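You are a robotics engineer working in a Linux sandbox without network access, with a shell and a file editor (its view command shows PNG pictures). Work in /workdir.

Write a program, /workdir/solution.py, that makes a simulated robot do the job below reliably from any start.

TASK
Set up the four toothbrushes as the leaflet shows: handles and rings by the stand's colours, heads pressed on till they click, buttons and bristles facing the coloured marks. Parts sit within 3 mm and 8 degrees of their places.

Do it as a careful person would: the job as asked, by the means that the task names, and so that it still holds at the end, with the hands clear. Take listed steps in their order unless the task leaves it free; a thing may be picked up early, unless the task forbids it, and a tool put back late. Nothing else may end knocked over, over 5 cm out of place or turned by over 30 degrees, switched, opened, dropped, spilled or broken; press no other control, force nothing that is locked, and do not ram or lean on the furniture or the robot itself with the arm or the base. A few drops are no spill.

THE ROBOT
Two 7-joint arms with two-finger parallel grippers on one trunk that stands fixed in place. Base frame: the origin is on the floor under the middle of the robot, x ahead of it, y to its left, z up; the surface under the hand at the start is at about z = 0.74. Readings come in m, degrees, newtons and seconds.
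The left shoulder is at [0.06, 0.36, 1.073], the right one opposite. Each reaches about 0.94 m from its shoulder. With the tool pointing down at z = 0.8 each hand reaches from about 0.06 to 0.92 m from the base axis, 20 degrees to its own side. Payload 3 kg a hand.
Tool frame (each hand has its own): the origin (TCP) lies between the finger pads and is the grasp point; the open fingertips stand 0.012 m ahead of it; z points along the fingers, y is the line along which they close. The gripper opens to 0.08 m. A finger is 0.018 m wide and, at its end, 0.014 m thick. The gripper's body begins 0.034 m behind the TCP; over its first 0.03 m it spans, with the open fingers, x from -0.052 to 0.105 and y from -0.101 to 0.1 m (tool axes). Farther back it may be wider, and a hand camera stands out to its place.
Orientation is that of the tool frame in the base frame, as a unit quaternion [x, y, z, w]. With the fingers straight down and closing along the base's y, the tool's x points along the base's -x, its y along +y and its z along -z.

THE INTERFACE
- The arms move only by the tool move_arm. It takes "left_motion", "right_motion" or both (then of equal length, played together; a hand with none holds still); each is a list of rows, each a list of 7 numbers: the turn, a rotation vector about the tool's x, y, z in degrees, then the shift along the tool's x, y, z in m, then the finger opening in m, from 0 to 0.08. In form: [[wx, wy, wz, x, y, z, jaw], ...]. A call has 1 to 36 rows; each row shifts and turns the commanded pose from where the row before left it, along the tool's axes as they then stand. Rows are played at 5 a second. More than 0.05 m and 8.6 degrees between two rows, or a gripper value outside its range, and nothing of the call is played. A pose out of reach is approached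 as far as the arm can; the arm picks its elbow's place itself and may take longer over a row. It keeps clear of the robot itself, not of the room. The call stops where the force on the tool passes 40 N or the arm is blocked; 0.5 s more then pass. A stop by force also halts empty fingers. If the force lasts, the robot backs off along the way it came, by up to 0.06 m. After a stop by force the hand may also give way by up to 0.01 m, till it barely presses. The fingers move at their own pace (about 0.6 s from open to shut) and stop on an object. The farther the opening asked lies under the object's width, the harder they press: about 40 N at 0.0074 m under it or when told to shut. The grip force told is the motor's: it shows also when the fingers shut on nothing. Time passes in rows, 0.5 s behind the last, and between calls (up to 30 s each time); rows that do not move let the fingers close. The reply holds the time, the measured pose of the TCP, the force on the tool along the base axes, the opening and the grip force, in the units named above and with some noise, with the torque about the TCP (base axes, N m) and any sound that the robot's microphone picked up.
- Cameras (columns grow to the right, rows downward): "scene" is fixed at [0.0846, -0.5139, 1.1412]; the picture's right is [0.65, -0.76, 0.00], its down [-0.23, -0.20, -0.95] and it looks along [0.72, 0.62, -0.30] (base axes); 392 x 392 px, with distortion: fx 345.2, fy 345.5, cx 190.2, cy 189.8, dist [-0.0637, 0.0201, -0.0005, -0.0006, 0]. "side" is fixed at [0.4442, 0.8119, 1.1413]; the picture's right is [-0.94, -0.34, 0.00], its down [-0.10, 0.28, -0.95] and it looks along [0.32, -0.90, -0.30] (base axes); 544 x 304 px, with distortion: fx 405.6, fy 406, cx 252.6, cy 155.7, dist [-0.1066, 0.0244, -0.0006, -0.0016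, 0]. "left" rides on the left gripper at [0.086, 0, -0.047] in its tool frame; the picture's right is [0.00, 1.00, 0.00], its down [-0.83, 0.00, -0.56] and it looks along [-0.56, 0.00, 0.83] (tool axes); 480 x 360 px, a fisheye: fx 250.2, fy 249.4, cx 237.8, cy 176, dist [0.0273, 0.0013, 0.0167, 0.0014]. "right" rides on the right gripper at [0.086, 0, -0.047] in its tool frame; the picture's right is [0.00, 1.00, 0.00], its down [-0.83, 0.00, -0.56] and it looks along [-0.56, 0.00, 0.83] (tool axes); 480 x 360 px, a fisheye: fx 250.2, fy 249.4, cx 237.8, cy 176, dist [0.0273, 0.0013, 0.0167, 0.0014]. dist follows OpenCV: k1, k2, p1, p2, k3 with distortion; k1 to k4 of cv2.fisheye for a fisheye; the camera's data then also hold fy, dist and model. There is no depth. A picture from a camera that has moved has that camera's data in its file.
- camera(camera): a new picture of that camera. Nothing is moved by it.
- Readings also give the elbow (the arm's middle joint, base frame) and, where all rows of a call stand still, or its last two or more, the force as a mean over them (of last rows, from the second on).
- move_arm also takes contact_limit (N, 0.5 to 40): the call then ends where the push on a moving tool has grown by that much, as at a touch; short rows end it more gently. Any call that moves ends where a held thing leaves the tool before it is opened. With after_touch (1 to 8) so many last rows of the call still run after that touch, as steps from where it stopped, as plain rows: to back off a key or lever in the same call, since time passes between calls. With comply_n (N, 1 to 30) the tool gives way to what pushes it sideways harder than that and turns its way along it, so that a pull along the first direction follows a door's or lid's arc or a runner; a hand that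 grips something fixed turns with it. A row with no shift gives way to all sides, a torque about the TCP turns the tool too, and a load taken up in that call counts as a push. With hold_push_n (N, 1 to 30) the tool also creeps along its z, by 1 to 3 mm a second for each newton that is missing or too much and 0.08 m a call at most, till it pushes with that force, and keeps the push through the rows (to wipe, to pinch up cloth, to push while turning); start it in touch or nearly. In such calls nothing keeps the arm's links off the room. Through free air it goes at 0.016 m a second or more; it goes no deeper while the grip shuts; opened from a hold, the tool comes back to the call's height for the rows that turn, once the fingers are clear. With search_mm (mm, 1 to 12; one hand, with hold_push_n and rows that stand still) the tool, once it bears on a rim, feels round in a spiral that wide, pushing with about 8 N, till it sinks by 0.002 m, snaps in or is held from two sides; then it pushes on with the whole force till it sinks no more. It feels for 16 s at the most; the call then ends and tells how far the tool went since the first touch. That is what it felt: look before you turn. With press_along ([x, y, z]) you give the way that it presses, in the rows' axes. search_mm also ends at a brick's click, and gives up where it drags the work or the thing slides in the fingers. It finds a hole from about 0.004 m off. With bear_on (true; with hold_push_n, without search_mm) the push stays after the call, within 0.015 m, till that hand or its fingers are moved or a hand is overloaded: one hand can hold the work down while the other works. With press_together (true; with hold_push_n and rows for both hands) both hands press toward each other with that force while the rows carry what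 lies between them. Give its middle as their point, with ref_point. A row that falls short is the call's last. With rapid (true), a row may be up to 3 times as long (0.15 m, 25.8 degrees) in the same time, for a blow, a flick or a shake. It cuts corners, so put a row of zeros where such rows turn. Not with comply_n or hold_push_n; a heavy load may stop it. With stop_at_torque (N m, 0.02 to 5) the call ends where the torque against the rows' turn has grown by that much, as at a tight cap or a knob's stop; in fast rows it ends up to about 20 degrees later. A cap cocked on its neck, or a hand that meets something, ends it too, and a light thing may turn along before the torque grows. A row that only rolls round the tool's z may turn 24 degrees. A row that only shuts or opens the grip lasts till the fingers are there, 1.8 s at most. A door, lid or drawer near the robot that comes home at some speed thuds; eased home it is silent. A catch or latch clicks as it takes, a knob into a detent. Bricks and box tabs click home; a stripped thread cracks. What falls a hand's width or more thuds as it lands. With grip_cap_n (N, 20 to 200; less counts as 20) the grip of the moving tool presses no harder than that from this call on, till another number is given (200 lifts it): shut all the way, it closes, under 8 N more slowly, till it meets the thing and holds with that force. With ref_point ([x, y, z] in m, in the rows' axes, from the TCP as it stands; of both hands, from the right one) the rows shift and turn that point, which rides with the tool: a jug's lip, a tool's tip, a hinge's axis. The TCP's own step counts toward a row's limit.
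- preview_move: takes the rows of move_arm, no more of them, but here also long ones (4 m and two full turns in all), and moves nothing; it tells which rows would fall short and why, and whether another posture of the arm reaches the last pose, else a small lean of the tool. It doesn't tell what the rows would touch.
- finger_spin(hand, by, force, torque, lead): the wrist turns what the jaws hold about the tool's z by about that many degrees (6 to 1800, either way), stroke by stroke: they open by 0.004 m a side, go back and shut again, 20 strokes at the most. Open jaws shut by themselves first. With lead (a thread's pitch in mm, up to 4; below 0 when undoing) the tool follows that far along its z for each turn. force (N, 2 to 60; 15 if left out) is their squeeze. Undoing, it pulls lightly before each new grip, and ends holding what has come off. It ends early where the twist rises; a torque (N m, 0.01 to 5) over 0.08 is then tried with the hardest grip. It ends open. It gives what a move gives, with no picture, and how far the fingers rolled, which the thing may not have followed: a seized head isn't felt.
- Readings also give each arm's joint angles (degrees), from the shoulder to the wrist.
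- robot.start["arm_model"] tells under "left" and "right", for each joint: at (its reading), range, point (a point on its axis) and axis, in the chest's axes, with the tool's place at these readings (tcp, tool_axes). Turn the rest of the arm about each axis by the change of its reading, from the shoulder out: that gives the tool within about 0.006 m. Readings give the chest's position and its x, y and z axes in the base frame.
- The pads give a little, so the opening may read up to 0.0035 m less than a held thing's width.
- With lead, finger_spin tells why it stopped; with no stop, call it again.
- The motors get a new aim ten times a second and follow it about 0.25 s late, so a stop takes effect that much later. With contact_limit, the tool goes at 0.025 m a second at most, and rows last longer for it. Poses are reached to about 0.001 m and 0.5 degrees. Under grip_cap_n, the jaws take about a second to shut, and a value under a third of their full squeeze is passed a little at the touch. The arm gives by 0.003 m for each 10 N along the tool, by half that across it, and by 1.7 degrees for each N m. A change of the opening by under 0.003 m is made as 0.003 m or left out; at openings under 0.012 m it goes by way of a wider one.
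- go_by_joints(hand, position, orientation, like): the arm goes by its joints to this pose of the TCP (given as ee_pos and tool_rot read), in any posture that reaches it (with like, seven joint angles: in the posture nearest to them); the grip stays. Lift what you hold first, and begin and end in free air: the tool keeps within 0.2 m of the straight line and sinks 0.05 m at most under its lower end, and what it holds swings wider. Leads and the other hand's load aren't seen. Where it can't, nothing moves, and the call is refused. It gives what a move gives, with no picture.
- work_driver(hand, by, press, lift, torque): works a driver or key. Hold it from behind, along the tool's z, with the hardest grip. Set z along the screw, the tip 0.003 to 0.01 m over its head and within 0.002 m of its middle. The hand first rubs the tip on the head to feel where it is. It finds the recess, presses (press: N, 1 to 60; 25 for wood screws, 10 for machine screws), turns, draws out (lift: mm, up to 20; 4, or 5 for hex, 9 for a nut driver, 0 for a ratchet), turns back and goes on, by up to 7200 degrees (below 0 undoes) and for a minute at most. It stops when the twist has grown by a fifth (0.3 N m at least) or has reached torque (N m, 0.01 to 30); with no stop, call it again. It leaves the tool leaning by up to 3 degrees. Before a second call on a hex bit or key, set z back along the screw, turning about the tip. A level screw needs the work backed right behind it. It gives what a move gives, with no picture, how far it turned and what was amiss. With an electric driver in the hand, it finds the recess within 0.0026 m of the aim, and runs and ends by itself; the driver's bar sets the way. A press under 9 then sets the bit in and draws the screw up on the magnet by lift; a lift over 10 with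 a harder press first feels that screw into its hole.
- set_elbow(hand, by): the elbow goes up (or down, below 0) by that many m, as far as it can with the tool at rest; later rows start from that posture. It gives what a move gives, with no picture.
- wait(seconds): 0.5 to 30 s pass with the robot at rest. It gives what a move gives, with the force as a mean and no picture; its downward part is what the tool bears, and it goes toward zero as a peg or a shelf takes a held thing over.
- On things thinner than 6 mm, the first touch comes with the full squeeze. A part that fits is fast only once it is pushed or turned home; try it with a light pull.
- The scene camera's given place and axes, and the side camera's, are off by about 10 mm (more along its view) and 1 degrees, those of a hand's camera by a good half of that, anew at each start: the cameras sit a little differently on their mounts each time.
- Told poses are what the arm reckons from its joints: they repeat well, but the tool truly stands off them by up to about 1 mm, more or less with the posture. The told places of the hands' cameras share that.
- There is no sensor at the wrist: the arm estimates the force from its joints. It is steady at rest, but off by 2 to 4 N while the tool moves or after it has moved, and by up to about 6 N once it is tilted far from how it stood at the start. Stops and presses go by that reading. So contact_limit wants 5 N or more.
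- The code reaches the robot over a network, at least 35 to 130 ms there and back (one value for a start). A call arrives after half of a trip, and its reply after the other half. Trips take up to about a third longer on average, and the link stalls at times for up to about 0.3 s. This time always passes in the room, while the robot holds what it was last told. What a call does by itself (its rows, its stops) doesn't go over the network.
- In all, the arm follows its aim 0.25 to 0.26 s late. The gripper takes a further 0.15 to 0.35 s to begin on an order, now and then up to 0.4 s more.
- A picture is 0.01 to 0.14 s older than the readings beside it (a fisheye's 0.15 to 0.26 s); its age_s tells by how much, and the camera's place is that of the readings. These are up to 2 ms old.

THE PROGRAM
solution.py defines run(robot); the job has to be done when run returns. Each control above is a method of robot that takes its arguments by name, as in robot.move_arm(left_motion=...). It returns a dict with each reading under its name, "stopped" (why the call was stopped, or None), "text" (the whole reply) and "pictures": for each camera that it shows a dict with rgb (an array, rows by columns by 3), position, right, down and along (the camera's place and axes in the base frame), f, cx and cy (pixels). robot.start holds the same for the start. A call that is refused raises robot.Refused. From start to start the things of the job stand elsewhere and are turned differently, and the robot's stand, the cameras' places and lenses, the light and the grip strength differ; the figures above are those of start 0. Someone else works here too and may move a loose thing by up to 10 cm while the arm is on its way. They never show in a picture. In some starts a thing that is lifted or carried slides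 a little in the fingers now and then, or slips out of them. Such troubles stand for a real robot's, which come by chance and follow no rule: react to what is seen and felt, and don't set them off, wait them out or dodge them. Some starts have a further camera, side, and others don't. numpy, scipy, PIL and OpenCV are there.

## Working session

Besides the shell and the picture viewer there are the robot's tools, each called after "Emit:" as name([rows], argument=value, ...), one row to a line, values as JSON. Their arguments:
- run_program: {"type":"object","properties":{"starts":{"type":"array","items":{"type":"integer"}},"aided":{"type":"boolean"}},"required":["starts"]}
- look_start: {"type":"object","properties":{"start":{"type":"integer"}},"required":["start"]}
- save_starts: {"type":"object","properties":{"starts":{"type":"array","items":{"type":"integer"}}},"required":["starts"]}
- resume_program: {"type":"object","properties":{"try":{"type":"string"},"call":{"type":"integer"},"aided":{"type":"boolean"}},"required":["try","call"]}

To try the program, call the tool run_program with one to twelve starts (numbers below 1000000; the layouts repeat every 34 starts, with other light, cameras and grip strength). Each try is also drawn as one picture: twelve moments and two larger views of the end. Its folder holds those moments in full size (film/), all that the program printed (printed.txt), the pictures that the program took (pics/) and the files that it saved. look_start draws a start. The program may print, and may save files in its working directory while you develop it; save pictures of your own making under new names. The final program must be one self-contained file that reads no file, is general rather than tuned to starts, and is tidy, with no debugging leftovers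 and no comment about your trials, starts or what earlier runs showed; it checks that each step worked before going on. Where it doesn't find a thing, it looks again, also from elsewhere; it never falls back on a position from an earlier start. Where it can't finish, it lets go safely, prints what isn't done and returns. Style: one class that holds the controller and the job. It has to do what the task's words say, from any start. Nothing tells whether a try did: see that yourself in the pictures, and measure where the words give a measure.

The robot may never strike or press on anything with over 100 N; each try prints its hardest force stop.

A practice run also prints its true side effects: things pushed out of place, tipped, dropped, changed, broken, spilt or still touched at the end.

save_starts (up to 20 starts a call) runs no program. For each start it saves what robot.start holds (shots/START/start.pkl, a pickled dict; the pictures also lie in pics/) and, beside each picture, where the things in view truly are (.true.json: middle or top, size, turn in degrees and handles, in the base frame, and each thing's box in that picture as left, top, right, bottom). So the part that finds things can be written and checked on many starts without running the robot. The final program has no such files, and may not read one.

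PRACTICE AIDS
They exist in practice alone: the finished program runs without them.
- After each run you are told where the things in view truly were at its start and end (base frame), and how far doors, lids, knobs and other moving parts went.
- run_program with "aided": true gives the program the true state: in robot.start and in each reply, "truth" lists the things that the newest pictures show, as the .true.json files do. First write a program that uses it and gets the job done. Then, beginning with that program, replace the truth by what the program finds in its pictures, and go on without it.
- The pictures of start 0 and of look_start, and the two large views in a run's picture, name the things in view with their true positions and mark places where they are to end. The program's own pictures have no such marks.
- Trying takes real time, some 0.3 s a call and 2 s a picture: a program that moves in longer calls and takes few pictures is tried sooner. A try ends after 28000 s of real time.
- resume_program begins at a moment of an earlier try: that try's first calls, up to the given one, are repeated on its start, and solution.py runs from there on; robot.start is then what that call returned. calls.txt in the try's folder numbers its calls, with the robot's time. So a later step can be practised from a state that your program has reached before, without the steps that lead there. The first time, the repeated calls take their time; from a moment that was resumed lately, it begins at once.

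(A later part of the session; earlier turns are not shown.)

View /workdir/v/a.png

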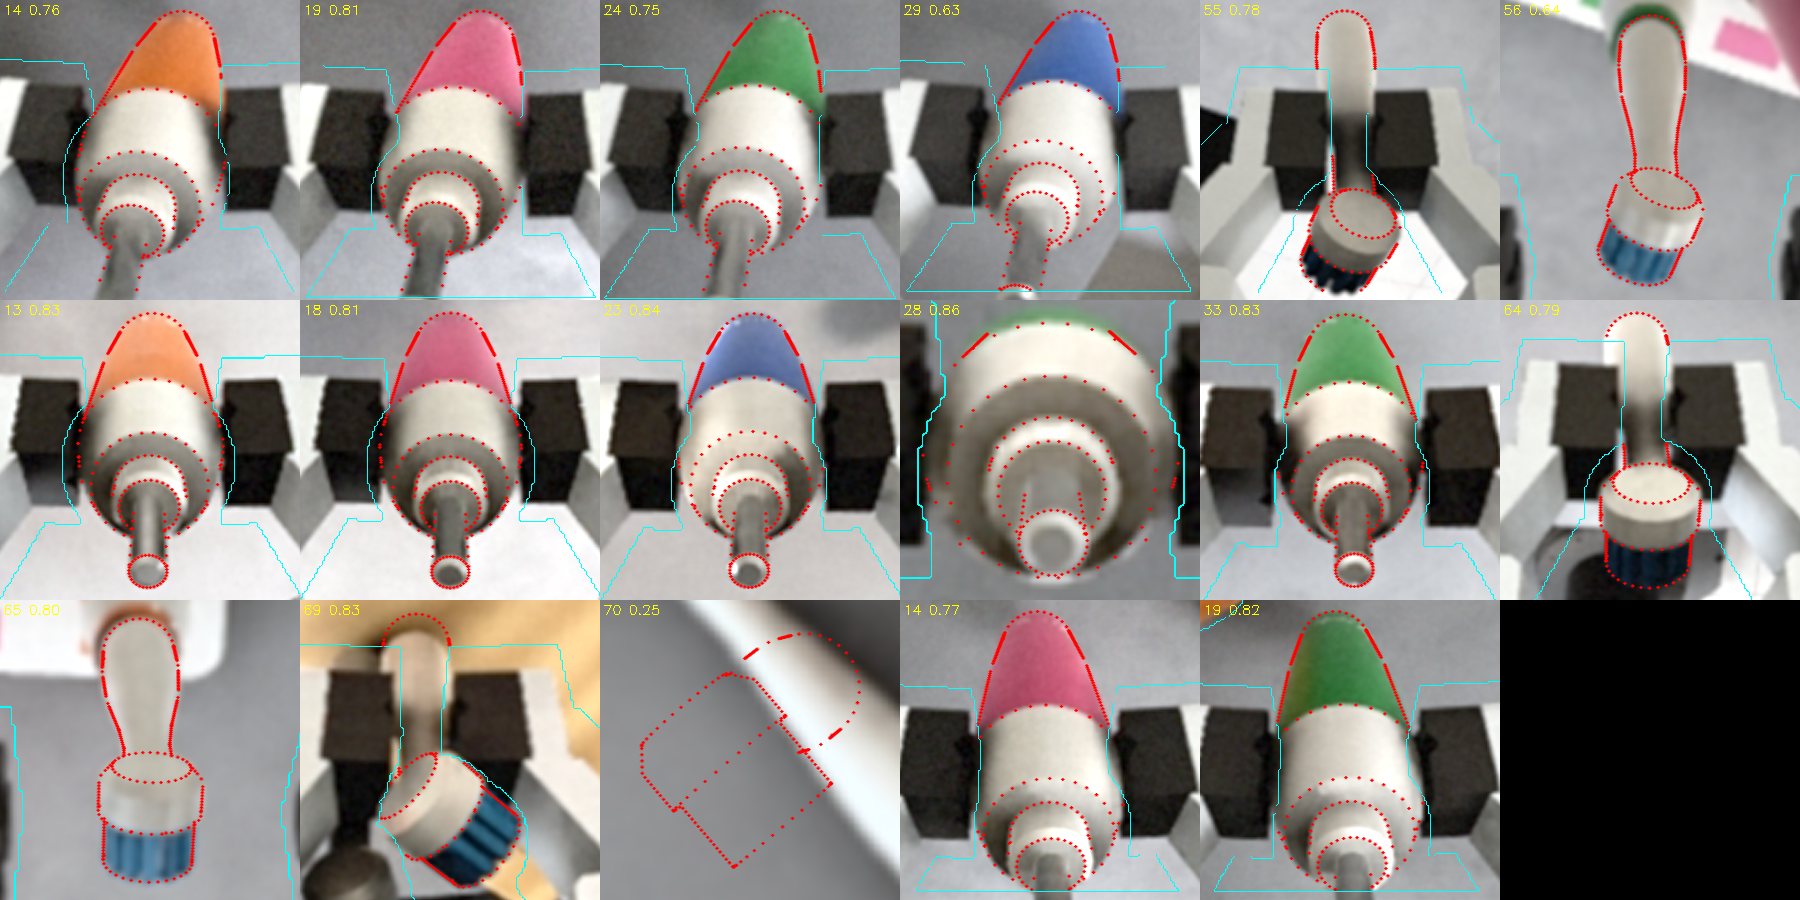

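```bash
cd /workdir && ls && wc -l src/*.py && cat mk.sh && cat src/a_head.py
```

```text
base.py
dv.py
geo.py
kin.py
lay.py
m0.pkl
mk.sh
mont.py
old
pics
pr.sh
runs
shots
solution.py
src
start0
t4.py
t_cal.py
v
  147 src/a_head.py
  355 src/a_see.py
  220 src/b_motion.py
  126 src/c_plan.py
  272 src/d_look.py
  196 src/e_job.py
    8 src/t_a.py
    6 src/t_b.py
    9 src/t_c.py
   29 src/t_col.py
   45 src/t_h.py
   12 src/t_k.py
   62 src/t_p.py
   26 src/t_plan.py
    4 src/t_s.py
   19 src/t_y.py
   28 src/tj.py
   42 src/tl.py
   10 src/tl2.py
   79 src/z_aided.py
   53 src/z_dev.py
   21 src/z_survey.py
 1769 total
#!/bin/bash
cd /workdir/src; cat a_head.py a_see.py <(echo; echo) b_motion.py c_plan.py <(echo) d_look.py e_job.py $@ > ../solution.py
"""Sets up four toothbrushes in their stand: first the handles, then the rings, then the heads."""
from functools import lru_cache, partial
from itertools import permutations, product
from types import SimpleNamespace as Record

import cv2
import numpy as np
from scipy.optimize import least_squares
from scipy.spatial.transform import Rotation

HANDS = ("left", "right")
COLOURS = ("blue", "green", "pink", "orange")
UP = np.array([0.0, 0.0, 1.0])
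TABLE = 0.74

# The stand has its origin in the middle of its top; its x points from the wells to the marks.
STAND_SIZE = np.array([0.076, 0.244, 0.030])
STAND_PLACES = (np.arange(4) - 1.5) * 0.058
WELL_X, WELL_DEPTH = -0.008, 0.022
MARK_X, MARK_SIZE = 0.022, (0.0148, 0.0298)
BOARD_SIZE = np.array([0.11, 0.2, 0.014])
PEG_HEIGHT = 0.010

# A part has its origin in the middle of its foot, z along it and x toward its button or bristles.
#   profile, rims, painted: (height, radius) pairs of its outline, its round edges and its coloured skin
#   grasps: (tool's tilt, TCP's height, extra cost)
#   width: between the pads                opening: of the fingers when they come and go
#   seat: height of its foot on a handle   depth: how far it is lifted to come off its place
#   paint_heights: where its colour is     sight: the distance up to which it can be measured
#   mouth, inside: the heights over its seat at which it enters and at which it is surely in
KINDS = {
    "handle": Record(
        profile=[(0, .0137), (.06, .0142), (.1284, .0127), (.139, .0112), (.1485, .0085), (.1486, .0051),
                 (.155, .0051), (.1563, .004), (.1564, .002), (.175, .002)],
        rims=[(0, .0137), (.1284, .0127), (.1485, .0085), (.1486, .0051), (.1563, .004), (.175, .002)], bore=0,
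        painted=[(.035, .014), (.06, .0142), (.085, .0137), (.115, .013)], paint_heights=[.025, .064, .103],
        grasps=[(20, .145, 2), (30, .141, 1), (40, .140, .7), (40, .133, 0), (50, .132, .2)],
        length=.175, width=.025, opening=.044, seat=0, depth=.022, mouth=.022, inside=.008, sight=.55),
    "ring": Record(
        profile=[(0, .0083), (.008, .0084)],
        rims=[(0, .0082), (0, .0056), (.008, .0084), (.008, .0056)], bore=.0056,
        painted=[(0, .007), (.004, .0084), (.008, .007)], paint_heights=[.006],
        grasps=[(20, .010, .3), (30, .011, 0), (40, .011, 0), (25, .0156, 2), (38, .016, 2)],
        length=.008, width=.017, opening=.032, seat=.148, depth=.027, mouth=.008, inside=.0055, sight=.3),
    "head": Record(
        profile=[(0, .007), (.012, .007), (.025, .0062), (.04, .0042), (.05, .0033), (.062, .0033)],
        rims=[(0, .007)], bore=0,
        painted=[], paint_heights=[.066],
        grasps=[(20, .051, .2), (30, .051, 0), (40, .051, .1)],
        length=.0726, width=.008, opening=.034, seat=.156, depth=.019, mouth=.019, inside=.013, sight=.3),
}
BUTTON_HEIGHT, BUTTON_X, BUTTON_RADIUS = 0.1015, 0.0139, 0.0055
DISC_HEIGHT = 0.066
DISC = Record(profile=[(-.0033, .005), (-.0013, .0066), (.003, .0066), (.0031, .0058), (.0103, .0058)],
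              rims=[(-.0033, .005), (.003, .0066), (.0103, .0058)], bore=0,
              painted=[(.0068, .0058), (.0103, .0045)])

# The gripper as boxes in the tool's axes (x, |y| and z ranges); a finger's y counts from its pad.
FINGER_BOXES = np.array([[(-.009, .009), (0, .014), (-.012, .012)],
                         [(-.011, .011), (0, .026), (-.034, -.012)]])
BODY_BOXES = np.array([[(-.022, .022), (-.104, .104), (-.045, -.034)],
                       [(-.032, .032), (-.104, .104), (-.100, -.040)],
                       [(-.052, -.03), (-.017, .017), (-.080, -.043)],
                       [(.066, .108), (-.022, .022), (-.075, -.034)],
                       [(.030, .088), (-.012, .012), (-.095, -.060)],
                       [(-.045, .045), (-.090, .090), (-.135, -.100)]])
CAMERA_PLACE = np.array([0.086, 0.0, -0.047])
CAMERA_AXES = np.array([[0, 1, 0], [-0.82708, 0, -0.56208], [-0.56208, 0, 0.82708]])

# The spots of the table at which things are searched for.
CELL = 0.003
GRID = np.stack(np.meshgrid(np.arange(.44, 1.14, CELL), np.arange(-.7, .8, CELL), [0], indexing="ij"), -1)[:, :, 0]

# Stances of the left hand for pictures; those of the right hand mirror them. An azimuth near 180 makes the
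# camera look ahead. Overviews are (x, y, z, azimuth, tilt), the others (distance, azimuth, tilt).
OVERVIEWS = [[(.55, .42, 1.1, 180, 0), (.55, .1, 1.1, 180, 0), (.72, .33, 1.08, 0, 35)],
             [(.62, .58, 1.1, 140, 0), (.68, .25, 1.08, 180, -10), (.64, -.02, 1.1, 210, 0),
              (.84, .4, 1.1, 10, 10), (.82, .1, 1.1, 0, 10)]]
STAND_VIEWS = [[(.45, -20, 42), (.32, -35, 40), (.32, 10, 42), (.31, -15, 22)],
               [(.4, 5, 30), (.33, -30, 25), (.33, 25, 35)]]
CLOSE_VIEWS = [(.22, -5, 44), (.22, 5, 14)]
ROUND_VIEWS = [(.26, 130, 0), (.26, 230, 0), (.26, 0, 0)]
FRONT_VIEWS = [(.24, 150, -12), (.24, 205, -12)]

TRIAL_OFFSETS = 0.001 * np.array([[0, 0, 0], [0, 0, 0], [1, 0, 0], [-1, 0, 0], [0, 1, 0], [0, -1, 0]])
AZIMUTH_STEP = 5
AZIMUTHS = np.arange(-90, 91, AZIMUTH_STEP)
TURNS = 360 // AZIMUTH_STEP
REGRASP_COST = 2.0


class Trouble(Exception):
    """A step did not go as planned."""


class NoWay(Trouble):
    """An arm cannot get to a pose."""


def unit(v):
    return v / (np.linalg.norm(v, axis=-1, keepdims=True) + 1e-12)


def wrap(degrees):
    return (degrees + 180) % 360 - 180


def heading(v):
    return np.degrees(np.arctan2(v[..., 1], v[..., 0]))


def yawed(degrees):
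    return Rotation.from_euler("z", degrees, degrees=True).as_matrix()


def tool_axes(azimuth, tilt):
    """Fingers down and leaning toward the azimuth, with the camera on top."""
    angles = np.stack(np.broadcast_arrays(azimuth, 180 - np.asarray(tilt)), -1)
    return Rotation.from_euler("ZY", angles, degrees=True).as_matrix() * [-1, -1, 1]


def is_upright(part):
    return part.axes[2, 2] > 0.9


def paint_of(part):
    return "bristles" if part.kind == "head" else part.colour


def part_balls(kind, foot, axes):
    """Balls (x, y, z, radius) that together fill a part."""
    heights, radii = np.transpose(KINDS[kind].profile)
    h = np.linspace(radii[0] / 2, heights[-1] - min(radii[-1], .004), 1 + int(heights[-1] / .009))
    balls = np.c_[foot + h[:, None] * axes[:, 2], np.interp(h, heights, radii)]
    if kind == "head":
        balls = np.r_[balls, [[*(foot + axes @ [x, 0, DISC_HEIGHT]), .0068] for x in (.001, .006)]]
    return balls


def slab_balls(slab):
    """Balls that cover the top of a box, given by the middle of its top, its axes and its size."""
    radius = 0.012
    x, y = np.meshgrid(*[np.linspace(-1, 1, 1 + int(s / .015)) * (s / 2 - .007) for s in slab.size[:2]])
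    local = np.c_[x.ravel(), y.ravel(), np.full(x.size, -radius)]
    return np.c_[slab.top + local @ slab.axes.T, np.full(x.size, radius)]
```

```bash
cd /workdir && cat src/a_see.py
```

```text
# ---------------------------------------------------------------------- pictures and models

# Each paint as (hue, half its range, least saturation, most saturation).
PAINTS = {"blue": (228, 15, .45, 2), "green": (120, 42, .4, 2), "pink": (340, 18, .36, 2),
          "orange": (18, 13, .74, 2), "bristles": (202, 11, .3, 2), "wood": (34, 9, .33, .72)}


def make_view(picture, tcp, opening, mount):
    """A hand camera's picture with its pose, its paints and the directions of its edges."""
    image = cv2.GaussianBlur(picture["rgb"].astype(np.float32), (0, 0), 0.6)
    tint = np.log(image[::3, ::3].reshape(-1, 3) + 3)
    tint -= tint.mean(1, keepdims=True)
    image /= np.exp(np.median(tint[np.abs(tint).max(1) < 0.2], 0))
    hue, saturation, value = cv2.split(cv2.cvtColor(image, cv2.COLOR_RGB2HSV))
    saturation *= value / (value + 3)
    paints = {name: np.clip((half - np.abs(wrap(hue - middle))) / 4 + 0.5, 0, 1)
              * np.clip(np.minimum(saturation - least, most - saturation) / 0.1 + 0.5, 0, 1)
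              for name, (middle, half, least, most) in PAINTS.items()}
    dx, dy = (cv2.Sobel(image, cv2.CV_32F, *order, scale=1 / 8) for order in ((1, 0), (0, 1)))
    xx, yy, xy = (dx * dx).sum(2), (dy * dy).sum(2), (dx * dy).sum(2)
    faint = 3 + 0.06 * value
    grain = np.dstack([xx - yy, 2 * xy]) / (xx + yy + faint ** 2)[..., None]
    axes = np.array([picture["right"], picture["down"], picture["along"]])
    return Record(image=image, paints=paints, grain=grain, faint=faint, pale=1 - saturation, opening=opening,
                  p=np.array(tcp), R=Rotation.from_matrix(axes.T @ CAMERA_AXES).as_matrix(), mount=mount,
                  focal=np.array([picture["f"], picture["fy"]]), centre=np.array([picture["cx"], picture["cy"]]),
                  bend=np.r_[picture["dist"][::-1], 1])


def eye(view):
    return view.p + view.R @ (CAMERA_PLACE + view.mount[:3])


def project(view, points):
    axes = Rotation.from_rotvec(view.mount[3:]).as_matrix() @ CAMERA_AXES @ view.R.T
    local = (points - eye(view)) @ axes.T
    off = np.hypot(local[..., 0], local[..., 1]) + 1e-12
    angle = np.minimum(np.arctan2(off, local[..., 2]), 1.3)
    return view.centre + view.focal * local[..., :2] * (angle * np.polyval(view.bend, angle ** 2) / off)[..., None]


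def sample(image, pixels, smooth=cv2.INTER_LINEAR):
    flat = pixels.reshape(-1, pixels.shape[-2], 2).astype(np.float32)
    return cv2.remap(image, flat, None, smooth).reshape(pixels.shape[:-1] + image.shape[2:])


def open_sight(view, balls, subject):
    """The part of a picture in which neither the gripper nor any of the balls hides the subject's balls."""
    def draw(chosen, margin, value):
        radii = view.focal[0] * 1.1 * chosen[:, 3] / np.linalg.norm(chosen[:, :3] - eye(view), axis=1)
        for pixel, radius in zip(project(view, chosen[:, :3]).round().astype(int).tolist(), radii):
            cv2.circle(mask, pixel, int(radius + margin), value, -1)

    mask = np.ones(view.faint.shape, np.uint8)
    half = view.opening / 2
    for side in (-1, 1):
        for x, outline in ((.0095, [(half, .013), (half + .015, .013), (half + .016, -.008), (half, -.008)]),
                           (.011, [(half + .006, -.006), (half + .016, 0), (half + .036, -.03), (half + .016, -.03)]),
                           (.03, [(.02, -.033), (.05, -.033), (.05, -.04), (.02, -.04)]),
                           (.03, [(.05, -.033), (.1, -.033), (.1, -.04), (.05, -.04)])):
            corners = np.array([(front, side * y, z) for front in (-x, x) for y, z in outline])
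            pixels = project(view, view.p + corners @ view.R.T).round().astype(np.int32)
            cv2.fillConvexPoly(mask, cv2.convexHull(pixels), 0)
    local = (subject[:, :3] - view.p) @ view.R
    draw(subject[(local[:, 0] > 0.002) & (local[:, 2] < -0.004)], 6, 1)
    depth = np.linalg.norm(subject[:, :3] - eye(view), axis=1).max() if len(subject) else np.inf
    draw(balls[np.linalg.norm(balls[:, :3] - eye(view), axis=1) < depth], 1.5, 0)
    mask = np.pad(mask[4:-4, 4:-4], 4)
    return cv2.erode(mask, np.ones((3, 3), np.uint8)).astype(np.float32)


def circle(radius, height, count=32):
    """Points round the z axis, each with the step to the next."""
    angle = np.arange(count) * 2 * np.pi / count
    x, y = radius * np.cos(angle), radius * np.sin(angle)
    return np.c_[x, y, np.full(count, height), np.c_[-y, x, np.zeros(count)] * 2 * np.pi / count]


def segment(a, b, count):
    step = (np.array(b) - a) / count
    return np.c_[a + (np.arange(count)[:, None] + 0.5) * step, np.tile(step, (count, 1))]


def flanks(profile, viewpoint):
    """The two lines along which a body of revolution is seen edge on."""
    heights, radii = np.transpose(profile)
    step = max(heights[-1] - heights[0], 0.03) / 70
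    h = np.arange(heights[0] + step / 2, heights[-1], step)
    r = np.interp(h, heights, radii)
    slope = (np.interp(h + step / 2, heights, radii) - np.interp(h - step / 2, heights, radii)) / step
    cosine = (r + slope * (viewpoint[2] - h)) / (np.hypot(*viewpoint[:2]) + 1e-9)
    h, r, slope, cosine = (v[np.abs(cosine) < 1] for v in (h, r, slope, cosine))
    lines = []
    for side in (-1, 1):
        angle = np.arctan2(viewpoint[1], viewpoint[0]) + side * np.arccos(cosine)
        x, y = np.cos(angle), np.sin(angle)
        lines.append(np.c_[r * x, r * y, h, step * np.c_[slope * x, slope * y, np.ones_like(h)]])
    return np.concatenate(lines)


def solids(kind, lift=0.0):
    """The bodies of revolution that make up a part, each with its origin and its axes."""
    bodies = [(KINDS[kind], lift * UP, np.eye(3))]
    return bodies + [(DISC, (lift + DISC_HEIGHT) * UP, np.roll(np.eye(3), -1, 1))] * (kind == "head")


def showing(lines, kind, company, viewpoint):
    """Those points of a part that are hidden neither by itself nor by the rest of its toothbrush."""
    rays = lines[:, None, :3] + unit(viewpoint - lines[:, :3])[:, None] * np.geomspace(.0008, .18, 50)[:, None]
    hidden = np.zeros(len(lines), bool)
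    for other in (kind, *company):
        for body, origin, axes in solids(other, KINDS[other].seat - KINDS[kind].seat):
            local = (rays - origin) @ axes
            radius = np.interp(local[..., 2], *np.transpose(body.profile), left=0, right=0)
            off = np.hypot(local[..., 0], local[..., 1])
            hidden |= ((off < radius - 0.0002) & (off > 1.03 * body.bore)).any(1)
    return lines[~hidden]


def part_edges(kind, company, viewpoint):
    """The edges of a part that show from a viewpoint, all in the part's own axes."""
    edges = []
    for body, origin, axes in solids(kind):
        lines = [flanks(body.profile, (viewpoint - origin) @ axes)] + [circle(r, h) for h, r in body.rims]
        edges.append((np.concatenate(lines).reshape(-1, 2, 3) @ axes.T).reshape(-1, 6) + [*origin, 0, 0, 0])
    if kind == "handle" and viewpoint[0] > 0.3 * np.hypot(*viewpoint[:2]) + BUTTON_X:
        edges.append(circle(BUTTON_RADIUS, BUTTON_X, 20)[:, [2, 0, 1, 5, 3, 4]] + [0, 0, BUTTON_HEIGHT, 0, 0, 0])
    return showing(np.concatenate(edges), kind, company, viewpoint)


def part_skin(kind, company, viewpoint):
    """Points on the coloured skin of a part that show from a viewpoint."""
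    points = [origin + circle(r, h, 16)[:, :3] @ axes.T for body, origin, axes in solids(kind) for h, r in body.painted]
    return showing(np.concatenate(points), kind, company, viewpoint)


def slab_edges(size, viewpoint, corner):
    """The sides of a box's top that stand out against the table."""
    edges = []
    for axis, side in ((0, -1), (0, 1), (1, -1), (1, 1)):
        a = np.zeros(3)
        a[axis], a[1 - axis] = side * size[axis] / 2, corner - size[1 - axis] / 2
        if side * viewpoint[axis] > size[axis] / 2:
            a[2] = -size[2]
        edges.append(segment(a, a * np.where(np.arange(3) == 1 - axis, -1, 1), int(size[1 - axis] / 0.006)))
    return np.concatenate(edges)


def stand_edges(viewpoint):
    edges = slab_edges(STAND_SIZE, viewpoint, 0.016)
    edges = [edges[edges[:, 2] == 0]]
    x, y = np.array(MARK_SIZE) / 2
    for place in STAND_PLACES:
        middle = np.array([MARK_X, place, 0])
        for side in (-1, 1):
            edges.append(segment(middle + [side * x, 0.002 - y, 0], middle + [side * x, y - 0.002, 0], 9))
            edges.append(segment(middle + [0.002 - x, side * y, 0], middle + [x - 0.002, side * y, 0], 5))
    return np.concatenate(edges)


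def pad_edges(opening, _):
    """The borders of the two black finger pads, in the tool's axes."""
    lines = [((.0093, .0025, .0092), (.0093, .0083, .0092)), ((.0093, .0095, .007), (.0093, .0095, -.0035)),
             ((.006, .0089, -.0054), (-.008, .0089, -.0054)), ((-.0097, .0025, -.0054), (-.0097, .0083, -.0054))]
    return np.concatenate([segment(*(np.array(line) + [0, opening / 2, 0]) * [1, side, 1], 7)
                           for line in lines for side in (-1, 1)])


def in_tool_axes(view):
    return Record(**{**vars(view), "p": np.zeros(3), "R": np.eye(3)})


def fit_mount(mount, sightings, top, axes):
    """Finds how a camera sits on its mount, from the finger pads and from where the stand appears in each view."""
    marks = np.array([[x, y, 0] for x in (-.03, .03) for y in (-.1, 0, .1)])
    pixels = [project(view, seen.origin + marks @ seen.axes.T) for view, seen in sightings]
    own = [in_tool_axes(view) for view, _ in sightings]
    tips, tip_pixels = np.array([[0, -.05, 0], [0, .05, 0]]), None

    def misfit(x):
        mount[:] = x[:6]
        errors = [x[:6] / 0.008, x[8:9] / 0.001, x[10:] / np.tile([.0004] * 3 + [.001] * 3, len(pixels))]
        for (view, _), seen, play in zip(sightings, pixels, x[10:].reshape(-1, 6)):
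            points = marks @ (yawed(np.degrees(x[9])) @ axes).T + top + x[6:9]
            errors.append((project(view, points + play[:3] + np.cross(play[3:], points - view.p)) - seen).ravel() / 0.15)
        if tip_pixels is not None:
            errors.append((project(own[0], tips) - tip_pixels).ravel() / 0.25)
        return np.concatenate(errors)

    x = least_squares(misfit, np.r_[mount, np.zeros(4 + 6 * len(pixels))], x_scale=0.001).x
    pads = fit_model([(view, np.ones_like(view.faint)) for view in own], partial(pad_edges, own[0].opening),
                     np.zeros(3), np.eye(3), freedoms((.0015, .0015, .0015), (.5, 0, .5)), floor=-1)
    if pads and pads.support > 0.5:
        tip_pixels = project(own[0], pads.origin + tips @ pads.axes.T)
        x = least_squares(misfit, x, x_scale=0.001).x
    mount[:] = x[:6]
    return top + x[6:9], yawed(np.degrees(x[9])) @ axes, (misfit(x) ** 2).sum(), pads.support


def seen_edges(view, mask, model, origin, axes, floor):
    """A model's visible edge points with their pixels, normals in the picture and weights."""
    edges = model((eye(view) - origin) @ axes)
    points, steps = origin + edges[:, :3] @ axes.T, edges[:, 3:] @ axes.T
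    pixels = project(view, points)
    along = project(view, points + steps / 2) - project(view, points - steps / 2)
    weights = np.minimum(np.linalg.norm(along, axis=1) / 2.5, 1)
    keep = (sample(mask, pixels) > 0.99) & (points[:, 2] > floor)
    return points[keep], pixels[keep], unit(along[keep, ::-1] * [1, -1]), weights[keep]


def edge_offsets(view, pixels, normals, reach):
    """How far along each normal the nearest edge lies, and how distinct it is."""
    steps = np.arange(-reach - 1, reach + 1.1, 0.5)
    values = sample(view.image, pixels[:, None] + steps[:, None] * normals[:, None], cv2.INTER_CUBIC)
    rise = np.linalg.norm(values[:, 2:] - values[:, :-2], axis=2)
    before, middle, after, steps = rise[:, :-2], rise[:, 1:-1], rise[:, 2:], steps[2:-2]
    peaks = middle * ((middle >= before) & (middle > after))
    best = np.arange(len(pixels)), np.argmax(peaks * np.exp(-(steps / reach) ** 2), 1)
    shift = (before - after)[best] / np.minimum((before - 2 * middle + after)[best], -1e-6)
    clear = peaks[best] ** 2 / (peaks[best] ** 2 + sample(view.faint, pixels) ** 2)
    return steps[best[1]] + np.clip(shift / 4, -0.25, 0.25), clear


def fit_model(sights, model, origin, axes, freedom, pivot=None, floor=0.0):
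    """Moves a model until its edges lie on those in the pictures; gives None if too little of it shows.

    sights are pairs of a view and its mask. Each row of freedom is a likely motion (a shift, then a
    rotation vector about the pivot).
    """
    pivot = origin if pivot is None else pivot
    freedom, random = np.array(freedom, float), np.random.default_rng(0)
    amount, pose = np.zeros(len(freedom)), (origin, axes)
    for stage, reach in enumerate((None, None, 2.5, 2, 1.5, 1.5)):
        seen = []
        for view, mask in sights:
            points, pixels, normals, weights = seen_edges(view, mask, model, *pose, floor)
            if len(points):
                motions = freedom[:, None, :3] + np.cross(freedom[:, None, 3:], points - pivot)
                seen.append((view, pixels, normals, weights, (project(view, points + motions / 50) - pixels) * 50))
        total = sum(s[3].sum() for s in seen)
        if total < 10:
            return None
        if reach is None:
            trials = random.normal(size=(1200, len(freedom))) * random.uniform(0, 1.6 / 4 ** stage, (1200, 1))
            scores = -0.008 * ((amount + trials) ** 2).sum(1)
            for view, pixels, normals, weights, flow in seen:
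                grain = sample(cv2.GaussianBlur(view.grain, (0, 0), 1 - stage / 2), pixels + np.tensordot(trials, flow, 1))
                x, y = normals.T
                scores += (grain[..., 0] * (x * x - y * y) + grain[..., 1] * 2 * x * y) @ weights / total
            amount = amount + trials[scores.argmax()]
        else:
            slopes = np.concatenate([(flow * normals).sum(2).T for _, _, normals, _, flow in seen])
            offsets, clear = np.concatenate([edge_offsets(*s[:3], reach) for s in seen], 1)
            weights, change = np.concatenate([s[3] for s in seen]) * clear, np.zeros(len(freedom))
            for _ in range(4):
                trust = weights / (1 + ((offsets - slopes @ change) / 0.6) ** 2)
                change = np.linalg.solve(slopes.T * trust @ slopes + np.eye(len(freedom)),
                                         slopes.T @ (trust * offsets) - amount)
            amount = amount + change
        shift, turn = np.split(amount @ freedom, 2)
        turn = Rotation.from_rotvec(turn).as_matrix()
        pose = pivot + shift + turn @ (origin - pivot), turn @ axes
    return Record(origin=pose[0], axes=pose[1], support=weights @ (np.abs(offsets) < 1) / total, extent=total)


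def freedoms(shift=(0, 0, 0), turn=(0, 0, 0), axes=np.eye(3)):
    """Likely shifts (m) along and turns (degrees) about three axes, as fit_model takes them."""
    rows = np.r_[shift, np.radians(turn)][:, None] * np.kron(np.eye(2), axes.T)
    return rows[rows.any(1)]




def covers(slab, spots):
    """Whether spots lie over a box."""
    if slab is None:
        return np.zeros(spots.shape[:-1], bool)
    return (np.abs((spots - slab.top) @ slab.axes)[..., :2] < slab.size[:2] / 2).all(-1)


def layer(sights, paint, heights):
    """How much of a paint the views show over each spot of the table's grid, at these heights."""
    total, seen = np.zeros((2, *GRID.shape[:2]), np.float32)
    for view, mask in sights:
        for height in heights:
            points = GRID + np.multiply.outer(height, UP)
            pixels, weight = project(view, points), (0.2 / ((points - eye(view)) ** 2).sum(2)) ** 1.5
            total += weight * sample(view.paints[paint] * mask, pixels)
            seen += weight * sample(mask, pixels)
    return total / (seen + 0.3 * len(heights))


def peaks(shares, size, count):
    """The grid cells in the middle of the strongest patches of about this size."""
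    shares = cv2.GaussianBlur(shares, (0, 0), size / CELL) - 0.5 * cv2.GaussianBlur(shares, (0, 0), 2.5 * size / CELL)
    cells = np.argwhere((shares == cv2.dilate(shares, np.ones((7, 7)))) & (shares > 0.03))
    return [tuple(cell) for cell in cells[np.argsort(-shares[tuple(cells.T)])[:count]]]


def fit_stand(sights, top, axes, doubt):
    """Fits the stand's outline and marks, starting from a pose that is off by about `doubt`."""
    return fit_model(sights, stand_edges, top, axes, freedoms((doubt, doubt, doubt / 2), (0, 0, 250 * doubt)))


def find_stand(sight):
    """Finds the stand in one view by its row of four marks."""
    height = TABLE + STAND_SIZE[2]
    marks = [(colour, GRID[cell] + height * UP) for colour in COLOURS
             for cell in peaks(layer([sight], colour, [height]), 0.008, 6)]
    stands = []
    for (_, first), (_, last) in permutations(marks, 2):
        if abs(np.linalg.norm(last - first) - np.ptp(STAND_PLACES)) > 0.02:
            continue
        colours = [next((colour for colour, spot in marks if np.linalg.norm(spot - place) < 0.008), None)
                   for place in np.linspace(first, last, 4)]
        if set(colours) == set(COLOURS):
            axes = yawed(heading(last - first) - 90)
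            fit = fit_model([sight], stand_edges, (first + last) / 2 - MARK_X * axes[:, 0], axes,
                            freedoms((.004, .004, .01), (1, 1, 1)))
            if fit and fit.support > 0.65:
                stands.append(Record(top=fit.origin * [1, 1, 0] + height * UP, axes=yawed(heading(fit.axes[:, 0])),
                                     size=STAND_SIZE, colours=colours, support=fit.support))
    return max(stands, key=lambda stand: stand.support, default=None)


def find_board(sights):
    """Finds the wooden board that holds the rings and the heads."""
    height = TABLE + BOARD_SIZE[2]
    wood = cv2.morphologyEx((layer(sights, "wood", [height]) > 0.4).astype(np.uint8), cv2.MORPH_CLOSE, np.ones((5, 5)))
    for outline in sorted(cv2.findContours(wood, cv2.RETR_EXTERNAL, cv2.CHAIN_APPROX_SIMPLE)[0],
                          key=cv2.contourArea, reverse=True)[:3]:
        middle, size, angle = cv2.minAreaRect(GRID[outline[:, 0, 1], outline[:, 0, 0], :2].astype(np.float32) * 1000)
        if np.abs(np.sort(size) / 1000 - BOARD_SIZE[:2]).max() < 0.025:
            return Record(top=np.r_[np.array(middle) / 1000, height], axes=yawed(angle + 90 * (size[0] > size[1])),
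                          size=BOARD_SIZE)
    return None


def find_button(sights, foot):
    """The heading of an upright handle's button, a pale spot in its skin, and how clearly it shows."""
    headings = np.arange(0, 360, 3)
    outward = np.c_[np.cos(np.radians(headings)), np.sin(np.radians(headings)), np.zeros(len(headings))]
    middles = foot + BUTTON_HEIGHT * UP + BUTTON_X * outward
    spread = circle(BUTTON_RADIUS, 0, 8)
    spread = spread[:, :1] * np.cross(UP, outward)[:, None] + spread[:, 1:2] * UP
    total, seen = np.zeros((2, len(headings)))
    for view, mask in sights:
        ray = eye(view) - middles
        weight = np.clip((unit(ray) * outward).sum(1) - 0.15, 0, 1) * (0.3 / np.linalg.norm(ray, axis=1)) ** 2
        weight *= sample(mask, project(view, middles))
        spot = sample(view.pale, project(view, middles[:, None] + 0.7 * spread)).mean(1)
        skin = sample(view.pale, project(view, middles[:, None] + np.array([[-.013], [.013]]) * UP)).max(1)
        total, seen = total + weight * (spot - skin), seen + weight
    contrast = total / (seen + 0.15)
    return headings[contrast.argmax()], contrast.max()
```

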